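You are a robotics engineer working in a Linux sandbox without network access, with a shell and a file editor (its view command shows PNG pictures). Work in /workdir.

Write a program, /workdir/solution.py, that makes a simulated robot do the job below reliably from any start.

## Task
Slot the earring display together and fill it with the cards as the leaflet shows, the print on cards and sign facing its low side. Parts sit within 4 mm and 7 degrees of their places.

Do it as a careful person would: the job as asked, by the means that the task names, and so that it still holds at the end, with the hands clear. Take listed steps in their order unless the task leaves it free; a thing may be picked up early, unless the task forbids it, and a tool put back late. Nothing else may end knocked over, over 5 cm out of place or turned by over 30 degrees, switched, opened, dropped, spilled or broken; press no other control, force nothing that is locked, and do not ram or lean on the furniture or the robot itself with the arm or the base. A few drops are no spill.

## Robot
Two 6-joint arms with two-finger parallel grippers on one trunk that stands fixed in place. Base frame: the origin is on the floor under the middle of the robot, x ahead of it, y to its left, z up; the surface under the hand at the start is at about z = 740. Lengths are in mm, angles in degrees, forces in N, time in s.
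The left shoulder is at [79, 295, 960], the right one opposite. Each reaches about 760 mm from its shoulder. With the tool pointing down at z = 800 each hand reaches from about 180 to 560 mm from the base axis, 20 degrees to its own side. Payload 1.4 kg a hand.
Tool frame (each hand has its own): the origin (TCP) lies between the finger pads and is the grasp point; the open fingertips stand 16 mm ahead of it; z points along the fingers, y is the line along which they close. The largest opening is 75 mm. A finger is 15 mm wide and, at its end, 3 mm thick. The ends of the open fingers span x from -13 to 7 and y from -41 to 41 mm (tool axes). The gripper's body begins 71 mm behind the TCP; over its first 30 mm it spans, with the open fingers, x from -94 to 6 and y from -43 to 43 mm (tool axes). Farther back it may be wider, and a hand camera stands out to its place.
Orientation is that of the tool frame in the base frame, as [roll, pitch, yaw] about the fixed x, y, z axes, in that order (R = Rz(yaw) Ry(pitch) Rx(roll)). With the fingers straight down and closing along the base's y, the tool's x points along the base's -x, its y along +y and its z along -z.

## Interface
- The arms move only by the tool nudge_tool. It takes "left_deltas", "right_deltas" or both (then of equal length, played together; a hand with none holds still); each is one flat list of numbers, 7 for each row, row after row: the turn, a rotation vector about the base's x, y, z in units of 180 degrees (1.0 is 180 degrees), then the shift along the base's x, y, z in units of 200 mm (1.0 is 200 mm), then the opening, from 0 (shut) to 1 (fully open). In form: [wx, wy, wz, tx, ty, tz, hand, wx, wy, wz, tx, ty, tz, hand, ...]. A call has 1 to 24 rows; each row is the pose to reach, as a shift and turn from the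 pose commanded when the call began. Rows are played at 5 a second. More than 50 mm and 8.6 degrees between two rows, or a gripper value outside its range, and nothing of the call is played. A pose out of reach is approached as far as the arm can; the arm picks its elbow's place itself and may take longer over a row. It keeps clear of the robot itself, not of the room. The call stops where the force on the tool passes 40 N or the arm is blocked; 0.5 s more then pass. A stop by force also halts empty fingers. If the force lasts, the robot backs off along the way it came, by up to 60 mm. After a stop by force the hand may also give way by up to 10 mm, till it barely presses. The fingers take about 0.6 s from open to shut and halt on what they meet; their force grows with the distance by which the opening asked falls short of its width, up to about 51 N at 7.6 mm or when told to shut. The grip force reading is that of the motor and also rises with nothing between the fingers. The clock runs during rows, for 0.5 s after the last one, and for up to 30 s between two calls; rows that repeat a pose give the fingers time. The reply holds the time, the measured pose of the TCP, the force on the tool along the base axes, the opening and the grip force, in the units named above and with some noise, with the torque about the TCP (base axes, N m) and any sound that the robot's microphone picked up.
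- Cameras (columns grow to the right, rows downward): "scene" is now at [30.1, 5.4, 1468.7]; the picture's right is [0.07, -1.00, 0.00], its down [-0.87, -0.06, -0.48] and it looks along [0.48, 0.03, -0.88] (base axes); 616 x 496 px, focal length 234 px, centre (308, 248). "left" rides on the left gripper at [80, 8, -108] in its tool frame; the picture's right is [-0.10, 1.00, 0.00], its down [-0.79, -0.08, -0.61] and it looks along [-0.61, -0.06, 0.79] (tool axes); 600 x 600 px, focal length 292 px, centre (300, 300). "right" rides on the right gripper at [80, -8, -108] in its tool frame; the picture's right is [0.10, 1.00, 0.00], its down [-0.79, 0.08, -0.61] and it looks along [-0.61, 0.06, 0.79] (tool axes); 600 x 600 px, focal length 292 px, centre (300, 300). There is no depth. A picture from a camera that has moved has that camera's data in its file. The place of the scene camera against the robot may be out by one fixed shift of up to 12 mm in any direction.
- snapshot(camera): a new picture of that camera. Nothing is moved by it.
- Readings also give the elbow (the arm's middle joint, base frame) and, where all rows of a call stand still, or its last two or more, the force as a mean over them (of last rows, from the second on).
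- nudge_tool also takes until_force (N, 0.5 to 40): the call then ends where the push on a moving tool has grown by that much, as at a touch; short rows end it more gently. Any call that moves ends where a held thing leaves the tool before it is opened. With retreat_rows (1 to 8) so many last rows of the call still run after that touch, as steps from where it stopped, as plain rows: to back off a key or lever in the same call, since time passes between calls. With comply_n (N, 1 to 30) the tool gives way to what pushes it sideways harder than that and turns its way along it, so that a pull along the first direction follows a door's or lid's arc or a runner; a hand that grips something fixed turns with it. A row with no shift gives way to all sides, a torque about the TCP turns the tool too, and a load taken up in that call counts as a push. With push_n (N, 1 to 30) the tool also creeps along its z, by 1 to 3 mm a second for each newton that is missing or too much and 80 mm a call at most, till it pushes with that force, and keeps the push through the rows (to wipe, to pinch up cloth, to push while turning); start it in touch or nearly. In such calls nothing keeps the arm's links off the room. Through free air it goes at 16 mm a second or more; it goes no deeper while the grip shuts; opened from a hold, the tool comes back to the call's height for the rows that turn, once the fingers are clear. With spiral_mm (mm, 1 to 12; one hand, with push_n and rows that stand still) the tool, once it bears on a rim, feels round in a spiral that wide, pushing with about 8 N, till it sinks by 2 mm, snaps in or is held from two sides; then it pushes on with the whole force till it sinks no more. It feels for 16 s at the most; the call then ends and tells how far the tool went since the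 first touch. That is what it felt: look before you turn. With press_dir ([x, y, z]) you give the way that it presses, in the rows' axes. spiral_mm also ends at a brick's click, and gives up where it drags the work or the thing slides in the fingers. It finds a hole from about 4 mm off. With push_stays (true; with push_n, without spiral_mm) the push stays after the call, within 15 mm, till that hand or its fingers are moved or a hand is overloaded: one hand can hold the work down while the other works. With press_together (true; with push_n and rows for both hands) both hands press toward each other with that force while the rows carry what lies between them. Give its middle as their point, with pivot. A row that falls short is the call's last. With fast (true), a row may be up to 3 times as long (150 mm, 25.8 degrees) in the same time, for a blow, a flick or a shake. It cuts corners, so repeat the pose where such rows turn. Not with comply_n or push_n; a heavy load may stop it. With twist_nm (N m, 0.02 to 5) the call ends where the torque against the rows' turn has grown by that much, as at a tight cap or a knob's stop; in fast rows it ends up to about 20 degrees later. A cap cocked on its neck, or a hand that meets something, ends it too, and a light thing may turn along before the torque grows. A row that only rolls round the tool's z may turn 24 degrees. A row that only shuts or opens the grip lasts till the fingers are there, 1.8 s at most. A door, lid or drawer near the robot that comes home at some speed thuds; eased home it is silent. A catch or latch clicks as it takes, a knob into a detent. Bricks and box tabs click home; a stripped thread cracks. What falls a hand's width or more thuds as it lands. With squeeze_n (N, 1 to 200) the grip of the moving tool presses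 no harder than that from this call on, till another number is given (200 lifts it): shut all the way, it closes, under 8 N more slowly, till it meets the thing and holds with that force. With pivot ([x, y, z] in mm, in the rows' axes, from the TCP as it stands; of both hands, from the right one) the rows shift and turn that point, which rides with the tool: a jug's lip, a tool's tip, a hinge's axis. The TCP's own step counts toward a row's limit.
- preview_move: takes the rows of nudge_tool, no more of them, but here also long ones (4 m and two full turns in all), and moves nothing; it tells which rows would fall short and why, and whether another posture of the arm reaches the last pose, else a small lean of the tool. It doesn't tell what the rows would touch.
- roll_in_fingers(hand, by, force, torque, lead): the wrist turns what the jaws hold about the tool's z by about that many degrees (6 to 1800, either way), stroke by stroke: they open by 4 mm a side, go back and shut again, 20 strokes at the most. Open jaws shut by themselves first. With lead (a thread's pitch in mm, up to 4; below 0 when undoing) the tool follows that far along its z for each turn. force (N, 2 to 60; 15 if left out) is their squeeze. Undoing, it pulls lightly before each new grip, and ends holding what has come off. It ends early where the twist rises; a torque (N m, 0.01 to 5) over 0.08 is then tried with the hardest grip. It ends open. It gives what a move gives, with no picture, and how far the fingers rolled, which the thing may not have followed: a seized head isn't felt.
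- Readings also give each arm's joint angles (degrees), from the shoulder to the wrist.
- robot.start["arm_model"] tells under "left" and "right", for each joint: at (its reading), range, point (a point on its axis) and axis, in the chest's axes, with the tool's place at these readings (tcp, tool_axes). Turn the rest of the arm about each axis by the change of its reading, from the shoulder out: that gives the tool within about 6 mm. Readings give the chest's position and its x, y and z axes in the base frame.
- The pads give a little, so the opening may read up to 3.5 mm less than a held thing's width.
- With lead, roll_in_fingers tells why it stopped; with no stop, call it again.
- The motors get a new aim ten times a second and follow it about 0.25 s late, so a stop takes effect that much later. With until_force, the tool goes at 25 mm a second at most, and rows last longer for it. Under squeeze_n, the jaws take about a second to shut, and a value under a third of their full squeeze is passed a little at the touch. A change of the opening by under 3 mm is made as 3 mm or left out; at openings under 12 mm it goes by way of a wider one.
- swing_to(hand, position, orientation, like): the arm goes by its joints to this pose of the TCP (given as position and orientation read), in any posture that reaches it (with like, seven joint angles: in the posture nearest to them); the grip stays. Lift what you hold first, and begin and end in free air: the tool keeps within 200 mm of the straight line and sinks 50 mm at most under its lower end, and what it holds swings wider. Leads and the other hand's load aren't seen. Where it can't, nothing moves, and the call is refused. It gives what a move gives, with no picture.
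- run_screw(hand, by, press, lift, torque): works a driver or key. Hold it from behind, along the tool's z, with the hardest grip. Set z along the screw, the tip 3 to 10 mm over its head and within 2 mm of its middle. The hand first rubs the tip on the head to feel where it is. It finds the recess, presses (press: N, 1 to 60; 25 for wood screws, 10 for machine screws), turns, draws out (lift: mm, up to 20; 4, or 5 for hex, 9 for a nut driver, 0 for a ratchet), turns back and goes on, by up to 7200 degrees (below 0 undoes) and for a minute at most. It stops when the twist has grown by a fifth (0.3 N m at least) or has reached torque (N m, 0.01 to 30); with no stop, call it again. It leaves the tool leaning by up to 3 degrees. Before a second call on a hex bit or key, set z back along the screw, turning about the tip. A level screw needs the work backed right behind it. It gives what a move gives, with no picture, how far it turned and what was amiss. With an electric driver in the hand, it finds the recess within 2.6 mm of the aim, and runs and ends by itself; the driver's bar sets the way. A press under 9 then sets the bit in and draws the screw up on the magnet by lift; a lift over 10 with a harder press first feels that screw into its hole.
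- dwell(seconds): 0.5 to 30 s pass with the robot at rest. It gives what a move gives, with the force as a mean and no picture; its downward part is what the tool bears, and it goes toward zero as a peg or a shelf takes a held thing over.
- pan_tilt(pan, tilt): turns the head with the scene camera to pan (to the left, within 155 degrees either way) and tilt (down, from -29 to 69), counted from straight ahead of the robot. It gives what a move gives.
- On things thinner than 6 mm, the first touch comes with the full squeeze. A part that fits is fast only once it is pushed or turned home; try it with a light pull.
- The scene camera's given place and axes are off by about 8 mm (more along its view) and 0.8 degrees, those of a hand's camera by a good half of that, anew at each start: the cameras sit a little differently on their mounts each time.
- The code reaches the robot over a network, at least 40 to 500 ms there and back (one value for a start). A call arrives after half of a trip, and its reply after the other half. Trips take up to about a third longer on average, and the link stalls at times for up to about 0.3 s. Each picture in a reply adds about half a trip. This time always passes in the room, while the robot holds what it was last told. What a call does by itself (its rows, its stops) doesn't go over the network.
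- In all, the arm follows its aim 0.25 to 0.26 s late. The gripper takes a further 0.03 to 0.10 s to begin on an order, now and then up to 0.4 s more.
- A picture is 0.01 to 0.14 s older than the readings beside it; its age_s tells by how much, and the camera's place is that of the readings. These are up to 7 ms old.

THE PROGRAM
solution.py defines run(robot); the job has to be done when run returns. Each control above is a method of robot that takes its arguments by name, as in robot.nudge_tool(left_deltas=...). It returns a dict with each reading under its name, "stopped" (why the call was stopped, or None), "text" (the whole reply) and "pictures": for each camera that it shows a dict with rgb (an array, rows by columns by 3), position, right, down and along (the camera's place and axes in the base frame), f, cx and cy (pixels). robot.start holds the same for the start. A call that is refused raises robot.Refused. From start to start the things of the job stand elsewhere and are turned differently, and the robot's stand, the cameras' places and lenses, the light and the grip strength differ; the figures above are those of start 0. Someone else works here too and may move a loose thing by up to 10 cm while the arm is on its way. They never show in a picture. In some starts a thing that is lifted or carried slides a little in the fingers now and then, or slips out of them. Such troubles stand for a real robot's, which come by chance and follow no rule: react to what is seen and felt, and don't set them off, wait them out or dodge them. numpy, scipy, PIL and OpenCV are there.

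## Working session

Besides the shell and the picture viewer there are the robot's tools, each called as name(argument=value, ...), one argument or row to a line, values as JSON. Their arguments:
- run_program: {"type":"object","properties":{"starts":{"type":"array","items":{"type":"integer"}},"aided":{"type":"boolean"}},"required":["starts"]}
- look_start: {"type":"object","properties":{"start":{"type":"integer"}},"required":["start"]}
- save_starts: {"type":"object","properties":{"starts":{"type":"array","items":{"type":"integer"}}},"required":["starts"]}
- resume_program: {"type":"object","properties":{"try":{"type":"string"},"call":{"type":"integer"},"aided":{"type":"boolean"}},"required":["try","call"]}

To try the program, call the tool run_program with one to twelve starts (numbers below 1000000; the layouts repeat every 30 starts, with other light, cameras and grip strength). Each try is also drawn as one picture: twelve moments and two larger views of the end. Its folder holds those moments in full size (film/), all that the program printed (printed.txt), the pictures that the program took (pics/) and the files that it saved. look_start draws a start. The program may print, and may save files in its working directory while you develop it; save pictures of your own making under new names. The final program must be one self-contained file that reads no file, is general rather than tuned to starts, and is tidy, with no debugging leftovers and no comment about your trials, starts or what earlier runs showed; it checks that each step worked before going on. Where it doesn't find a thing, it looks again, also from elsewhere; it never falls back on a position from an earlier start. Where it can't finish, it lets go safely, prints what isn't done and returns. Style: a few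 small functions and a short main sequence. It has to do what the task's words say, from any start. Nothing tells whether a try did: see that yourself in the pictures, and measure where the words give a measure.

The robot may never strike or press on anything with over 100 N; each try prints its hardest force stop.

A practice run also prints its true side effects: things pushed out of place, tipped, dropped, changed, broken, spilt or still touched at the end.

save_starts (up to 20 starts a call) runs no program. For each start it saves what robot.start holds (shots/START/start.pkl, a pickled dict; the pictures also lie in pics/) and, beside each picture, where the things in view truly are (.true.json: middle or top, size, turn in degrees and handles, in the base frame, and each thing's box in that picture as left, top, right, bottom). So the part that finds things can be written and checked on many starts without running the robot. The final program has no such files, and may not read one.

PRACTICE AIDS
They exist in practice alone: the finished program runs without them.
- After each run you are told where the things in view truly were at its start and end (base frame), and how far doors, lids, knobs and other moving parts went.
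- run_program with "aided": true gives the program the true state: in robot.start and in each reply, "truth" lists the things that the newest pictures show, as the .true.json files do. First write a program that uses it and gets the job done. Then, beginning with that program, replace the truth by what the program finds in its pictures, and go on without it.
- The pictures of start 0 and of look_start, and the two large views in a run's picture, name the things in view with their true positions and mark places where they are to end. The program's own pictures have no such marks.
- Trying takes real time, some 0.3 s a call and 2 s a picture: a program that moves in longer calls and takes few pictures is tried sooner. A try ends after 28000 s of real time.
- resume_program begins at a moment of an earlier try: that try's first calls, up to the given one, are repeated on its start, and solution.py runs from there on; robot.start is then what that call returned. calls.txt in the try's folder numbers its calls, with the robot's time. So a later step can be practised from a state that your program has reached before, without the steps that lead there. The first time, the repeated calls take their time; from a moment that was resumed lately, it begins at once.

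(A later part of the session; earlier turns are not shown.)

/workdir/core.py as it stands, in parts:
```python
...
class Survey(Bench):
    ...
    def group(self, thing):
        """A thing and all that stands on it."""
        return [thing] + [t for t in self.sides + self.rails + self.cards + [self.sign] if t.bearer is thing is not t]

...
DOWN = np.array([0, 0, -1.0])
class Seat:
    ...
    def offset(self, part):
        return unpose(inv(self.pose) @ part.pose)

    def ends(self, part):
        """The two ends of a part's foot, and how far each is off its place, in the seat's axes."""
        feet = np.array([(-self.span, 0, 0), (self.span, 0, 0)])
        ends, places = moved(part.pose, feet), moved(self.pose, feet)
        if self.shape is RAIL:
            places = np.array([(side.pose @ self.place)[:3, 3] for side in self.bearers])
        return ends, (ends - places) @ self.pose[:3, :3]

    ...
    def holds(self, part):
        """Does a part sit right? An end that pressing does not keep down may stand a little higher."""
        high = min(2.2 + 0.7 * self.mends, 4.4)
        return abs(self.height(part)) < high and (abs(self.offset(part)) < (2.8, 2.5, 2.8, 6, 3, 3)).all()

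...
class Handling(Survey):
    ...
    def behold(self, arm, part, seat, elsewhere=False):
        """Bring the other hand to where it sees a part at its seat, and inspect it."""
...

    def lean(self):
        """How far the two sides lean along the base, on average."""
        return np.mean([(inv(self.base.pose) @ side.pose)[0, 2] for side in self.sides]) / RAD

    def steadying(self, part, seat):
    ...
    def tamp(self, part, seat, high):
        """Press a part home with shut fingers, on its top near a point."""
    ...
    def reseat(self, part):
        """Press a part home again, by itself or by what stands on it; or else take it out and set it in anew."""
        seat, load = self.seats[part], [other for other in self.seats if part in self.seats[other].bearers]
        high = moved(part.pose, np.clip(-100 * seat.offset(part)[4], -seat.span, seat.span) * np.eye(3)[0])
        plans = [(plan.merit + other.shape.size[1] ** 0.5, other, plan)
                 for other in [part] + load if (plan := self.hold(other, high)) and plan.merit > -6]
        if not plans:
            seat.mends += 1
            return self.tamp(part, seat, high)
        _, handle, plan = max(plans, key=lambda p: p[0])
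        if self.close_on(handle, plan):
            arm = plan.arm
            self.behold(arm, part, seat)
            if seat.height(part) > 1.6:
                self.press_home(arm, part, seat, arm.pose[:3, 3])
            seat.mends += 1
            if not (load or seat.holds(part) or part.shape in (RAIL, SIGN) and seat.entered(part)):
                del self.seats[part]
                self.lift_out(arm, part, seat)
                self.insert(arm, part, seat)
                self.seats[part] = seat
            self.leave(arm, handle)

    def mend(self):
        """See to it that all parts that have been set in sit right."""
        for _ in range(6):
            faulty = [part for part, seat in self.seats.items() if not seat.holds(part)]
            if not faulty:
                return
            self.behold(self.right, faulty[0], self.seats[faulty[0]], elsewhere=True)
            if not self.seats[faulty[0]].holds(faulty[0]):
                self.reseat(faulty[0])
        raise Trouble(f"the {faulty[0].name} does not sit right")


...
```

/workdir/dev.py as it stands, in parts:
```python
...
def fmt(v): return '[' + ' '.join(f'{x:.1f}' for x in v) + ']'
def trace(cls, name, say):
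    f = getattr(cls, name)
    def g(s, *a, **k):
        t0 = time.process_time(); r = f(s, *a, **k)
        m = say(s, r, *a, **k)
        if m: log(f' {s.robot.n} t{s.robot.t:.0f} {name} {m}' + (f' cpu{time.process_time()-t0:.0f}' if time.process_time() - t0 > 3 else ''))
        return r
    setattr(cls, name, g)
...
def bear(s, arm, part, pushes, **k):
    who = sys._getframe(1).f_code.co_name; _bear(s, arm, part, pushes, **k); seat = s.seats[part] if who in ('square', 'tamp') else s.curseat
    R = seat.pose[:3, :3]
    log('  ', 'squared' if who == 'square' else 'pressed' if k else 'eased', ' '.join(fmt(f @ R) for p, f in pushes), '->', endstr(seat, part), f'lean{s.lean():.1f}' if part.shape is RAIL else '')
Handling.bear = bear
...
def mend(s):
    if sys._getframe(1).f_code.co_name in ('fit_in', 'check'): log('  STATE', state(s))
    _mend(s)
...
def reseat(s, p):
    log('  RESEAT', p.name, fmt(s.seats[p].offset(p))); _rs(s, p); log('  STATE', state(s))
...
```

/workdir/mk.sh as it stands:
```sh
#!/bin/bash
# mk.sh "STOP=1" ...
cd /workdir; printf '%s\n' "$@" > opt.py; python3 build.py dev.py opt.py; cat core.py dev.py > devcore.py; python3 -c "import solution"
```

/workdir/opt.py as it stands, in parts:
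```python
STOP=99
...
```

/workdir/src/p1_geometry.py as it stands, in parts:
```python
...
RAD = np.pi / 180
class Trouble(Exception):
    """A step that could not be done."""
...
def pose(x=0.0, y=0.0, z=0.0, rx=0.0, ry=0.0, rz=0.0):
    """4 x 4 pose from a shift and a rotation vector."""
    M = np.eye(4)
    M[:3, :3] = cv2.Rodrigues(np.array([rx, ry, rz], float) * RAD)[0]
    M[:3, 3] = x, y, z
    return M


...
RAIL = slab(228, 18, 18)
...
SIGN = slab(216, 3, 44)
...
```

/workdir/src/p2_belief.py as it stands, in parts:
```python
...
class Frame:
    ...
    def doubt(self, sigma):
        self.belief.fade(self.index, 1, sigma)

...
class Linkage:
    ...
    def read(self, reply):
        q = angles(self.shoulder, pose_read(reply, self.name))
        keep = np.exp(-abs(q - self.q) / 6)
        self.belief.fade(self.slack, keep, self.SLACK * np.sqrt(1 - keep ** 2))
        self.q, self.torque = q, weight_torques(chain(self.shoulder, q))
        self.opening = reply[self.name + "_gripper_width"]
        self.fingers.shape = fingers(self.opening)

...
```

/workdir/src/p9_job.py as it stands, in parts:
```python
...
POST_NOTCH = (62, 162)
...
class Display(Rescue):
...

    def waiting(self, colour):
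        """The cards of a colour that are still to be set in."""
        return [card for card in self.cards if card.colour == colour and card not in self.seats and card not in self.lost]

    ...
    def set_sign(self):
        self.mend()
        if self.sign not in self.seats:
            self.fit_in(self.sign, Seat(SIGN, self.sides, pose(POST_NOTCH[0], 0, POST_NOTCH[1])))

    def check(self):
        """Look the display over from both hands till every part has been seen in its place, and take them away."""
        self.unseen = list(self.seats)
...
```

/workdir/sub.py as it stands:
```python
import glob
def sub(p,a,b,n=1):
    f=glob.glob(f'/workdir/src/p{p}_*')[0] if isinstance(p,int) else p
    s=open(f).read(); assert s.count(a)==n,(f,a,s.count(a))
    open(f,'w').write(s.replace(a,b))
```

```bash
cd /workdir && diff -rq src src_049; python3 - <<'E'
from sub import sub
sub(7,'''        high = np.sign(heights[1] - heights[0])
        force = min(250 / (part.pose - self.base.pose)[2, 3] * np.clip(1 + high * self.lean() / 0.8, 0, 1.3), 4.8)
        return [(part.pose[:3, 3], 2 * DOWN - high * force * self.base.pose[:3, 0])]

    def square(self, arm, rail):
        """Push the sides upright by the held top rail, keeping it down meanwhile."""
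        for attempt in range(5):
            lean, point = self.lean(), rail.pose[:3, 3]
            if abs(lean) < 0.5:
                return
            for side in self.sides:
                side.doubt((0, 0, 0, 1, 0, 0))
            force = min(3 + 2 * abs(lean) + 1.3 * attempt, 10)
            self.bear(arm, rail, [(point, 14 * DOWN), (point, -np.sign(lean) * force * self.base.pose[:3, 0])])
''','''        high = np.sign(heights[1] - heights[0])
        halfway = high * self.lean() + np.ptp(heights) / (4 * seat.span) / RAD
        force = min(340 * np.clip(0.5 + halfway / 0.8, 0, 1) / (part.pose - self.base.pose)[2, 3], 4.8)
        return [(part.pose[:3, 3], 2 * DOWN - high * force * self.base.pose[:3, 0])]

    def square(self, arm, part, limit):
        """Push the sides upright by a held part that lies across them, keeping it down meanwhile, unless it slides."""
        seat = self.seats[part]
        for attempt in range(5):
            lean, point = self.lean(), part.pose[:3, 3]
            if abs(lean) < limit or np.sign(lean) * seat.offset(part)[0] < -2.5:
                return
            for side in self.sides:
                side.doubt(LEANED)
            force = min(280 + 185 * abs(lean) + 120 * attempt, 920) / (part.pose - self.base.pose)[2, 3]
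            self.bear(arm, part, [(point, (seat.force + 7) * DOWN), (point, -np.sign(lean) * force * self.base.pose[:3, 0])])
''')
sub(7,'''            self.square(arm, part)
        if part is self.sign:
''','''            self.square(arm, part, 0.5)
        if part is self.sign:
            self.square(arm, part, 0.7)
''')
sub(5,'''HEAVED = np.array([0.3, 0.2, 3, 0.5, 1, 0.1])
''','''HEAVED = np.array([0.3, 0.2, 3, 0.5, 1, 0.1])
LEANED = np.array([0, 0, 0, 1.0, 0, 0])
''')
sub(9,'''        for _ in range(3):
            if abs(self.lean()) > 0.9 and len(self.group(self.holder)) > len(self.cards):
                self.reseat(self.rails[0])
                self.mend()
''','''        self.true_up(self.rails[0], 0.7)

    def true_up(self, part, limit):
        """Sight along both sides, and right them by a part that lies across them if they lean more than a limit."""
        while self.truings[part]:
            self.truings[part] -= 1
            for arm, side in zip((self.right, self.left), self.sides):
                side.doubt(LEANED)
                self.behold(arm, side, self.seats[side], elsewhere=True)
            if abs(self.lean()) < limit:
                self.truings[part] = 0
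            else:
                self.reseat(part)
            self.mend()
''')
E
sed -n 5,16p src/p5_bench.py; grep -n "def touch" -A8 src/*.py | cut -c1-200; grep -n "def slack" -A8 src/*.py | cut -c1-200; grep -n "def haze" -A22 src/*.py | cut -c1-200;  grep -n "def viewpoints" -A22 src/*.py | cut -c1-200; grep -n "def run" -A45 dev.py | cut -c1-220
```

```text
PLATE = np.array([block((-75, 160), (-420, 420), (788, 895))])
SHOULDERS = np.array([block((15, 110), (y - 50, y + 50), (895, 1060)) for y in (-300, 300)])
FREE = 18.0
# how far a thing may shift: on the table, in the fingers, when it has fallen, and in a slot
LYING = np.array([1, 1, 0.003, 0.001, 0.001, 0.4])
PINCHED = np.array([0.6, 0.1, 0.6, 0.2, 0.8, 0.15])
SLID = np.array([8, 0.4, 4, 0.8, 4, 0.6])
ROUGHLY = np.array([2.5, 2.5, 2.5, 5, 5, 5])
HEAVED = np.array([0.3, 0.2, 3, 0.5, 1, 0.1])
LEANED = np.array([0, 0, 0, 1.0, 0, 0])
SLOTTED = {SIDE: np.array([0.2, 0.15, 0.3, 0.9, 0.2, 0.1]), RAIL: np.array([0.6, 0.2, 0.5, 0.6, 0.25, 0.1]),
           CARD: np.array([0.3, 0.2, 0.3, 1.5, 0.3, 0.4]), SIGN: np.array([0.6, 0.3, 0.3, 1.0, 0.15, 0.15])}
src/p5_bench.py:83:    def touch(self, bearer, hard=1.0):
src/p5_bench.py-84-        """Allow for a thing, and all that stands on it, having shifted a little."""
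src/p5_bench.py-85-        for thing in self.things:
src/p5_bench.py-86-            if thing.bearer is bearer:
src/p5_bench.py-87-                self.belief.fade(thing.index, 1 if thing is bearer else 0.9, self.slack(thing) * (hard if thing is bearer else 1))
src/p5_bench.py-88-
src/p5_bench.py-89-    def look(self, view):
src/p5_bench.py-90-        """Fit all things in a picture, the surest and plainest first; gives the share of each that was found."""
src/p5_bench.py-91-        def plain(thing):
src/p5_bench.py:80:    def slack(self, thing):
src/p5_bench.py-81-        return LYING if thing.parent is self.table else PINCHED if thing.parent in self.arms else SLOTTED.get(thing.shape, LYING)
src/p5_bench.py-82-
src/p5_bench.py-83-    def touch(self, bearer, hard=1.0):
src/p5_bench.py-84-        """Allow for a thing, and all that stands on it, having shifted a little."""
src/p5_bench.py-85-        for thing in self.things:
src/p5_bench.py-86-            if thing.bearer is bearer:
src/p5_bench.py-87-                self.belief.fade(thing.index, 1 if thing is bearer else 0.9, self.slack(thing) * (hard if thing is bearer else 1))
src/p5_bench.py-88-
src/p5_bench.py:105:    def haze(self, camera, thing, anchors, solids):
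src/p5_bench.py-106-        """How unsure a thing would be against the anchors after a picture from this camera pose."""
src/p5_bench.py-107-        def information(t):
src/p5_bench.py-108-            own = Outline(Lens(), t.shape, inv(camera) @ t.pose, moved(inv(t.pose), solids)).information(0.6)[1]
src/p5_bench.py-109-            back = adjoint(inv(t.pose) @ thing.pose)
src/p5_bench.py-110-            return back.T @ own @ back
src/p5_bench.py-111-        loose = inv(sum(map(information, anchors)) + np.diag([0.3, 0.3, 0.3, 3, 3, 3])) if anchors else np.zeros((6, 6))
src/p5_bench.py-112-        seen = information(thing)
src/p5_bench.py-113-        return inv(inv(np.eye(6) + seen @ loose) @ seen + 0.1 * np.eye(6)).diagonal()
src/p5_bench.py-114-
src/p5_bench.py-115-    def viewpoints(self, arm, middle, front, count):
src/p5_bench.py-116-        """Random joint angles from which the hand's camera sees a point, if need be from a front, clear of everything."""
src/p5_bench.py-117-        clear, hand, found = self.clearance(arm), arm.hand, []
src/p5_bench.py-118-        least = (-180, min(15, (930 - middle[2]) / 4), 170, -30, -28, 14) if self.margin == FREE else (-180, 30, 270, -30, -28, 14)
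src/p5_bench.py-119-        for turn, slope, far, roll, across, up in self.random.uniform(least, (180, 75, 380, 30, 28, 36), (3000, 6)):
src/p5_bench.py-120-            sight = pose(*middle, rz=turn) @ pose(ry=90 + slope) @ pose(z=-far, rz=90 + roll)
src/p5_bench.py-121-            q = arm.joints(sight @ pose(rx=-up) @ pose(ry=across) @ inv(arm.camera.seat))
src/p5_bench.py-122-            if arm.leeway(q) > 4 and (front is None or sight[:3, 2] @ front < -0.6) and clear(q, hand) > self.margin + 5:
src/p5_bench.py-123-                found.append(q)
src/p5_bench.py-124-                if len(found) == count:
src/p5_bench.py-125-                    break
src/p5_bench.py-126-        return found
src/p5_bench.py-127-
src/p5_bench.py:115:    def viewpoints(self, arm, middle, front, count):
src/p5_bench.py-116-        """Random joint angles from which the hand's camera sees a point, if need be from a front, clear of everything."""
src/p5_bench.py-117-        clear, hand, found = self.clearance(arm), arm.hand, []
src/p5_bench.py-118-        least = (-180, min(15, (930 - middle[2]) / 4), 170, -30, -28, 14) if self.margin == FREE else (-180, 30, 270, -30, -28, 14)
src/p5_bench.py-119-        for turn, slope, far, roll, across, up in self.random.uniform(least, (180, 75, 380, 30, 28, 36), (3000, 6)):
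src/p5_bench.py-120-            sight = pose(*middle, rz=turn) @ pose(ry=90 + slope) @ pose(z=-far, rz=90 + roll)
src/p5_bench.py-121-            q = arm.joints(sight @ pose(rx=-up) @ pose(ry=across) @ inv(arm.camera.seat))
src/p5_bench.py-122-            if arm.leeway(q) > 4 and (front is None or sight[:3, 2] @ front < -0.6) and clear(q, hand) > self.margin + 5:
src/p5_bench.py-123-                found.append(q)
src/p5_bench.py-124-                if len(found) == count:
src/p5_bench.py-125-                    break
src/p5_bench.py-126-        return found
src/p5_bench.py-127-
src/p5_bench.py-128-    def watch(self, arm, thing, anchors=(), elsewhere=False, front=None):
src/p5_bench.py-129-        """Take the hand's camera to where it sees a thing well, unless it does already."""
src/p5_bench.py-130-        middle, weights = thing.solids.mean((0, 1)), (1, 1, 1, 0.3, 1, 1)
src/p5_bench.py-131-        solids, now = np.concatenate([self.solids(), self.other(arm).solids]), arm.true_q
src/p5_bench.py-132-
src/p5_bench.py-133-        def cost(q):
src/p5_bench.py-134-            screens = np.concatenate([solids, arm.body(q, arm.hand)[:-3]])
src/p5_bench.py-135-            way = norm(q - now)
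src/p5_bench.py-136-            haze = np.sqrt(self.haze(arm.tool(q) @ arm.camera.seat, thing, anchors, screens) @ weights)
src/p5_bench.py-137-            return haze * (1 + way / 500) * (3 if elsewhere and way < 35 else 1) * (0.7 if way == 0 else 1)
179:def run(robot):
180-    rob = Rob(robot); d = Display(rob)
181-    try:
182-        for step in (d.survey, d.set_base, d.build): d.persist(step)
183-        print('done t', int(rob.t), 'real', int(time.time() - T0), d.undone())
184-    except Halt:
185-        if EXTRA: EXTRA(d)
186-    except Exception as e:
187-        log(traceback.format_exc()); print('FAILED in', DONE[0], repr(e)[:200])
188-        open('ckfail.z', 'wb').write(dumps((d, DONE[0], rob.n)))
189-        if isinstance(e, (Trouble, robot.Refused)): log('GIVE UP'); d.give_up()
```

```bash
cd /workdir && grep -n "reseat\|mends" src/*.py dev.py | cut -c1-160; python3 - <<'E'
from sub import sub
sub(5,'LEANED = np.array([0, 0, 0, 1.0, 0, 0])\n','')
sub(7,'side.doubt(LEANED)','side.doubt((0, 0, 0, 1, 0, 0))')
sub(7,'''    def lean(self):
        """How far the two sides lean along the base, on average."""
        return np.mean([(inv(self.base.pose) @ side.pose)[0, 2] for side in self.sides]) / RAD
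''','''    def lean(self, *sides):
        """How far some sides, or both, lean along the base on average."""
        return np.mean([(inv(self.base.pose) @ side.pose)[0, 2] for side in sides or self.sides]) / RAD
''')
sub(7,'''            seat.mends += 1
            return self.tamp(''','''            return self.tamp(''')
sub(7,'''            seat.mends += 1
            if not (load''','''            if not (load''')
sub(7,'''            self.behold(self.right, faulty[0], self.seats[faulty[0]], elsewhere=True)
            if not self.seats[faulty[0]].holds(faulty[0]):
                self.reseat(faulty[0])
        raise Trouble(f"the {faulty[0].name} does not sit right")''','''            part, seat = faulty[0], self.seats[faulty[0]]
            self.behold(self.right, part, seat, elsewhere=True)
            if not seat.holds(part):
                seat.mends += 1
                self.reseat(part)
        raise Trouble(f"the {part.name} does not sit right")''')
s=open('src/p9_job.py').read()
a=s.index('        self.true_up(self.rails[0], 0.7)'); b=s.index('    def waiting(self')
s=s[:a]+'''        if len(self.group(self.holder)) > len(self.cards):
            self.true_up(self.rails[0], (0.7, 0.8, 0.9))

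    def sight(self, side):
        """Look along a side from the hand next to it, and give its lean."""
        self.behold(self.right if side is self.sides[0] else self.left, side, self.seats[side], elsewhere=True)
        return self.lean(side)

    def true_up(self, part, limits):
        """Right the sides by a part that lies across them, as long as they lean more than the next of some limits."""
        for limit in limits:
            if abs(np.mean([self.sight(side) for side in self.sides])) < limit:
                return
            self.reseat(part)
            self.mend()

'''+s[b:]
open('src/p9_job.py','w').write(s)
sub(9,'''pose(POST_NOTCH[0], 0, POST_NOTCH[1])))

    def check''','''pose(POST_NOTCH[0], 0, POST_NOTCH[1])))
        self.true_up(self.sign, (0.95, 1.1))

    def check''')
E
grep -n "self.left\b" src/*.py | head -3; grep -n "self.sides\b" src/p6*.py src/p8*.py | cut -c1-170; sed -n 60,90p dev.py | cut -c1-240; sed -n 150,178p dev.py | cut -c1-200
```

```text
src/p7_handling.py:38:        self.shape, self.bearers, self.place, self.mends = shape, bearers, place, 0
src/p7_handling.py:80:        high = min(2.2 + 0.7 * self.mends, 4.4)
src/p7_handling.py:451:    def reseat(self, part):
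src/p7_handling.py:458:            seat.mends += 1
src/p7_handling.py:466:            seat.mends += 1
src/p7_handling.py:482:                self.reseat(faulty[0])
src/p9_job.py:283:                self.reseat(part)
dev.py:76:trace(Handling, 'plan', lambda s, r, p, *g, **k: sys._getframe(2).f_code.co_name in ('take', 'reseat', 'draw_holder', 'take_up') and f'{p.name} ' + (f
dev.py:119:_rs = Handling.reseat
dev.py:120:def reseat(s, p):
dev.py:122:Handling.reseat = reseat
src/p5_bench.py:25:        self.arms = self.left, self.right = [Arm(robot, self.belief, name) for name in ("left", "right")]
src/p5_bench.py:38:        return self.right if arm is self.left else self.left
src/p9_job.py:276:        self.behold(self.right if side is self.sides[0] else self.left, side, self.seats[side], elsewhere=True)
src/p6_survey.py:22:        self.sides = [Thing("side", SIDE, "white", self.stand, pose(0, y, 6), slotted) for y in (0, -52)]
src/p6_survey.py:34:        return [thing] + [t for t in self.sides + self.rails + self.cards + [self.sign] if t.bearer is thing is not t]
src/p8_rescue.py:304:        parts = self.sides + self.rails + self.cards + [self.sign]
    v = _view(s, arm); v.n, v.pic = s.robot.n, s.robot.pic; return v
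Bench.view = view
_look = Bench.look
SAVE = True
def look(s, view):
    if SAVE:
        fr, h = s.free, s.heights; s.free = s.heights = None
        who = next((a.name for a in s.arms if a.camera is view.camera), 'scene')
        open(f'look{view.n:04d}.z', 'wb').write(dumps((s, who, {k: (cv2.imencode('.jpg', v, [1, 97])[1] if k == 'rgb' else v) for k, v in view.pic.items()})))
        s.free, s.heights = fr, h
    return _look(s, view)
Bench.look = look
def short(t): return {'holder of the sides': 'stand', 'card holder': 'holder'}.get(t.name, t.name.split()[0][:4]) + ('*' if isinstance(t.parent, Arm) else '')
trace(Bench, 'look', lambda s, r, v: next((a.name for a in s.arms if a.camera is v.camera), 'scene') + ' ' + ' '.join(f'{short(t)}{q*100:.0f}' for t, q in r.items() if q is not None and (t.shape is not CARD or t.parent is not s.holder)))
trace(Survey, 'locate', lambda s, r, v, t: f'{t.name} {r} {fmt(unpose(t.pose)[[0,1,5]])}')
def tilt(g): return f'{fmt(g[:3,3])} tilt{np.degrees(np.arctan2(g[0,2],-g[2,2])):.0f} flip{int(g[1,1]<0)}'
trace(Handling, 'plan', lambda s, r, p, *g, **k: sys._getframe(2).f_code.co_name in ('take', 'reseat', 'draw_holder', 'take_up') and f'{p.name} ' + (f'{r.arm.name} {tilt(r.grip)} lean{np.degrees(np.arcsin(r.grip[2,1])):.0f}' if r else 'None
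trace(Handling, 'hold', lambda s, r, p, near: f'{p.name} o{p.handle.opening} ' + (f'{r.arm.name} {tilt(r.grip)} lean{np.degrees(np.arcsin(r.grip[2,1])):.0f} m{r.merit:.1f}' if r else 'None'))
trace(Handling, 'fingertip', lambda s, r, p, st: f'{p.name} {r[0].name} {fmt(moved(r[1][0], np.array([0,0,16.])))} -> {fmt(moved(r[1][-1], np.array([0,0,16.])))} z{r[1][0][2,2]:.2f}')
trace(Handling, 'close_on', lambda s, r, p, pl: f'{p.name} {r} w{pl.arm.opening:.1f}' + (f' off{fmt(unpose(pl.grip@p.seat))}' if r else ''))
_off = Seat.offset
def soff(s, part):
    r = _off(s, part); a = part.parent; who = sys._getframe(1).f_code.co_name
    if who == 'never': log(f'   {who} {part.name} off{fmt(r)}' + (f' F{fmt(a.force)}' if isinstance(a, Arm) else ''))
    return r
Seat.offset = soff
def endstr(seat, part): o = seat.ends(part)[1]; return f'{fmt(o[0])} {fmt(o[1])} r{_off(seat, part)[3]:.1f}'
_ph = Handling.press_home
def ph(s, arm, part, seat, point):
    s.curseat = seat; log('   DOWN', part.name, endstr(seat, part)); _ph(s, arm, part, seat, point); s.curseat = None
Handling.press_home = ph
Rescue.take_up = tu
HIGH = []; _hh = Seat.height
def hh(s, p): return HIGH.pop() if HIGH and sys._getframe(1).f_code.co_name == 'tamp' else _hh(s, p)
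Seat.height = hh
_sr = Display.set_rails
def sr(s):
    _sr(s)
    if not getattr(s, 'tamped', 0):
        s.tamped = 1
        if RS.random() < TAMP:
            rail = s.rails[RS.integers(3)]; seat = s.seats[rail]; HIGH[:] = 3.0, 3.0
            log('  FORCED TAMP', state(s))
            try: s.tamp(rail, seat, moved(rail.pose, np.array([RS.choice([-100, 100]), 0, 0.])))
            finally: HIGH.clear()
            log('  STATE', state(s))
Display.set_rails = sr
RESUME = None; STOP = 99; EXTRA = None
T0 = time.time(); DONE = [0]
class Halt(Exception): pass
def stepper(name, number):
    f = getattr(Display, name)
    def g(s, *a):
        k = number + (CARD_COLOURS.index(a[0]) if a else 0)
        if k >= STOP: raise Halt
        if k >= DONE[0]: log('STEP', k, name, 'call', s.robot.n, 't', s.robot.t, 'real', int(time.time() - T0), 'cpu', int(time.process_time()))
        f(s, *a)
        if k >= DONE[0]: DONE[0] = k + 1; open(f'ck{k + 1:02d}.z', 'wb').write(dumps((s, k + 1, s.robot.n)))
    setattr(Display, name, g)
for _k, _n in ((0, 'survey'), (1, 'set_base'), (2, 'set_sides'), (3, 'set_rails'), (4, 'set_cards'), (8, 'set_sign'), (9, 'check')): stepper(_n, _k)
```

```bash
cd /workdir && python3 - <<'E'
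s=open('dev.py').read()
s=s.replace("f'lean{s.lean():.1f}' if part.shape is RAIL else '')","f'lean{s.lean():.1f}' if part.shape in (RAIL, SIGN) else '')")
s=s.replace("RESUME = None; STOP = 99","""def lifts(s): return ' '.join(fmt(s.seats[r].ends(r)[1][:, 2]) for r in s.rails + [s.sign] if r in s.seats)
trace(Display, 'sight', lambda s, r, side: f'{s.sides.index(side)} {r:.2f} lifts {lifts(s)} x{fmt([(inv(s.base.pose) @ r.pose)[0, 3] for r in s.rails + [s.sign] if r in s.seats])}')
RESUME = None; STOP = 99""")
open('dev.py','w').write(s)
E
grep -n "def trace" -A8 dev.py | cut -c1-200; sed -n 119,122p dev.py | cut -c1-200
./mk.sh STOP=99 SAVE=False '_ss = Display.set_sign' 'def ss(s): s.sign in s.seats or [s.sight(x) for x in s.sides]; _ss(s)' 'Display.set_sign = ss'; cat opt.py; cat fake.py | head -30 | cut -c1-200; rm -rf runs/*/pics
```

```text
50:def trace(cls, name, say):
51-    f = getattr(cls, name)
52-    def g(s, *a, **k):
53-        t0 = time.process_time(); r = f(s, *a, **k)
54-        m = say(s, r, *a, **k)
55-        if m: log(f' {s.robot.n} t{s.robot.t:.0f} {name} {m}' + (f' cpu{time.process_time()-t0:.0f}' if time.process_time() - t0 > 3 else ''))
56-        return r
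57-    setattr(cls, name, g)
58-_view = Bench.view
_rs = Handling.reseat
def reseat(s, p):
    log('  RESEAT', p.name, fmt(s.seats[p].offset(p))); _rs(s, p); log('  STATE', state(s))
Handling.reseat = reseat
STOP=99
SAVE=False
_ss = Display.set_sign
def ss(s): s.sign in s.seats or [s.sight(x) for x in s.sides]; _ss(s)
Display.set_sign = ss
from devcore import *
import devcore
from tr import truth
from multiprocessing import Pool
class Fake:
    class Refused(Exception): pass
    def __init__(s,S): s.start=S;s.p={n:pose_read(S,n) for n in('left','right')};s.n=0;s.t=0
    def pan_tilt(s,**k): pass
    def nudge_tool(s,**k):
        n='left' if 'left_deltas' in k else 'right';R=np.reshape(k[n+'_deltas'],(-1,7));s.n+=1;s.t+=len(R)/5+.8
        D=np.diff(np.r_[np.zeros((1,7)),R],axis=0);assert norm(D[:,3:6],axis=1).max()<.25
        r=R[-1];M=s.p[n].copy();M[:3,:3]=pose(0,0,0,*r[:3]*180)[:3,:3]@M[:3,:3];M[:3,3]+=r[3:6]*200;s.p[n]=M
        from scipy.spatial.transform import Rotation as Ro
        return {n+'_position':M[:3,3],n+'_orientation':Ro.from_matrix(M[:3,:3]).as_euler('xyz',True),n+'_gripper_width':r[6]*75,n+'_force':[0,0,0],'stopped':None,'text':''}
Arm.FRICTION=Arm.FRICTION*0
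class D(Display):
    def view(s,arm=None): s.robot.n+=1;return None
    def chart(s): pass
    def look(s,v): return {t:.8 for t in s.things}
    def insert(s,arm,part,seat):
        log('J3',int(arm.joints(seat.pose@inv(part.seat))[2]),part.name);arm.follow([arm.joints(seat.pose@inv(part.seat))]);s.robot.t+=20
Arm.alight=lambda s,tool,up:(s.follow([s.joints(tool)]),setattr(s,'errs',1))
_grip=Arm.grip
def grip(s,o,*a):
    _grip(s,o,*a)
    if o==0 and 'part' in sys._getframe(1).f_locals: s.opening=s.asked=sys._getframe(1).f_locals['part'].handle.width
Arm.grip=grip
def make(st):
    S=pickle.load(open(f'shots/{st}/start.pkl','rb'));T=truth(st);d=D(Fake(S));get=lambda k:[t for t in T if k in t['name']]
    P=lambda t,dy=0:pose(*t['centre'][:2],0,rz=t['yaw']+dy)
```

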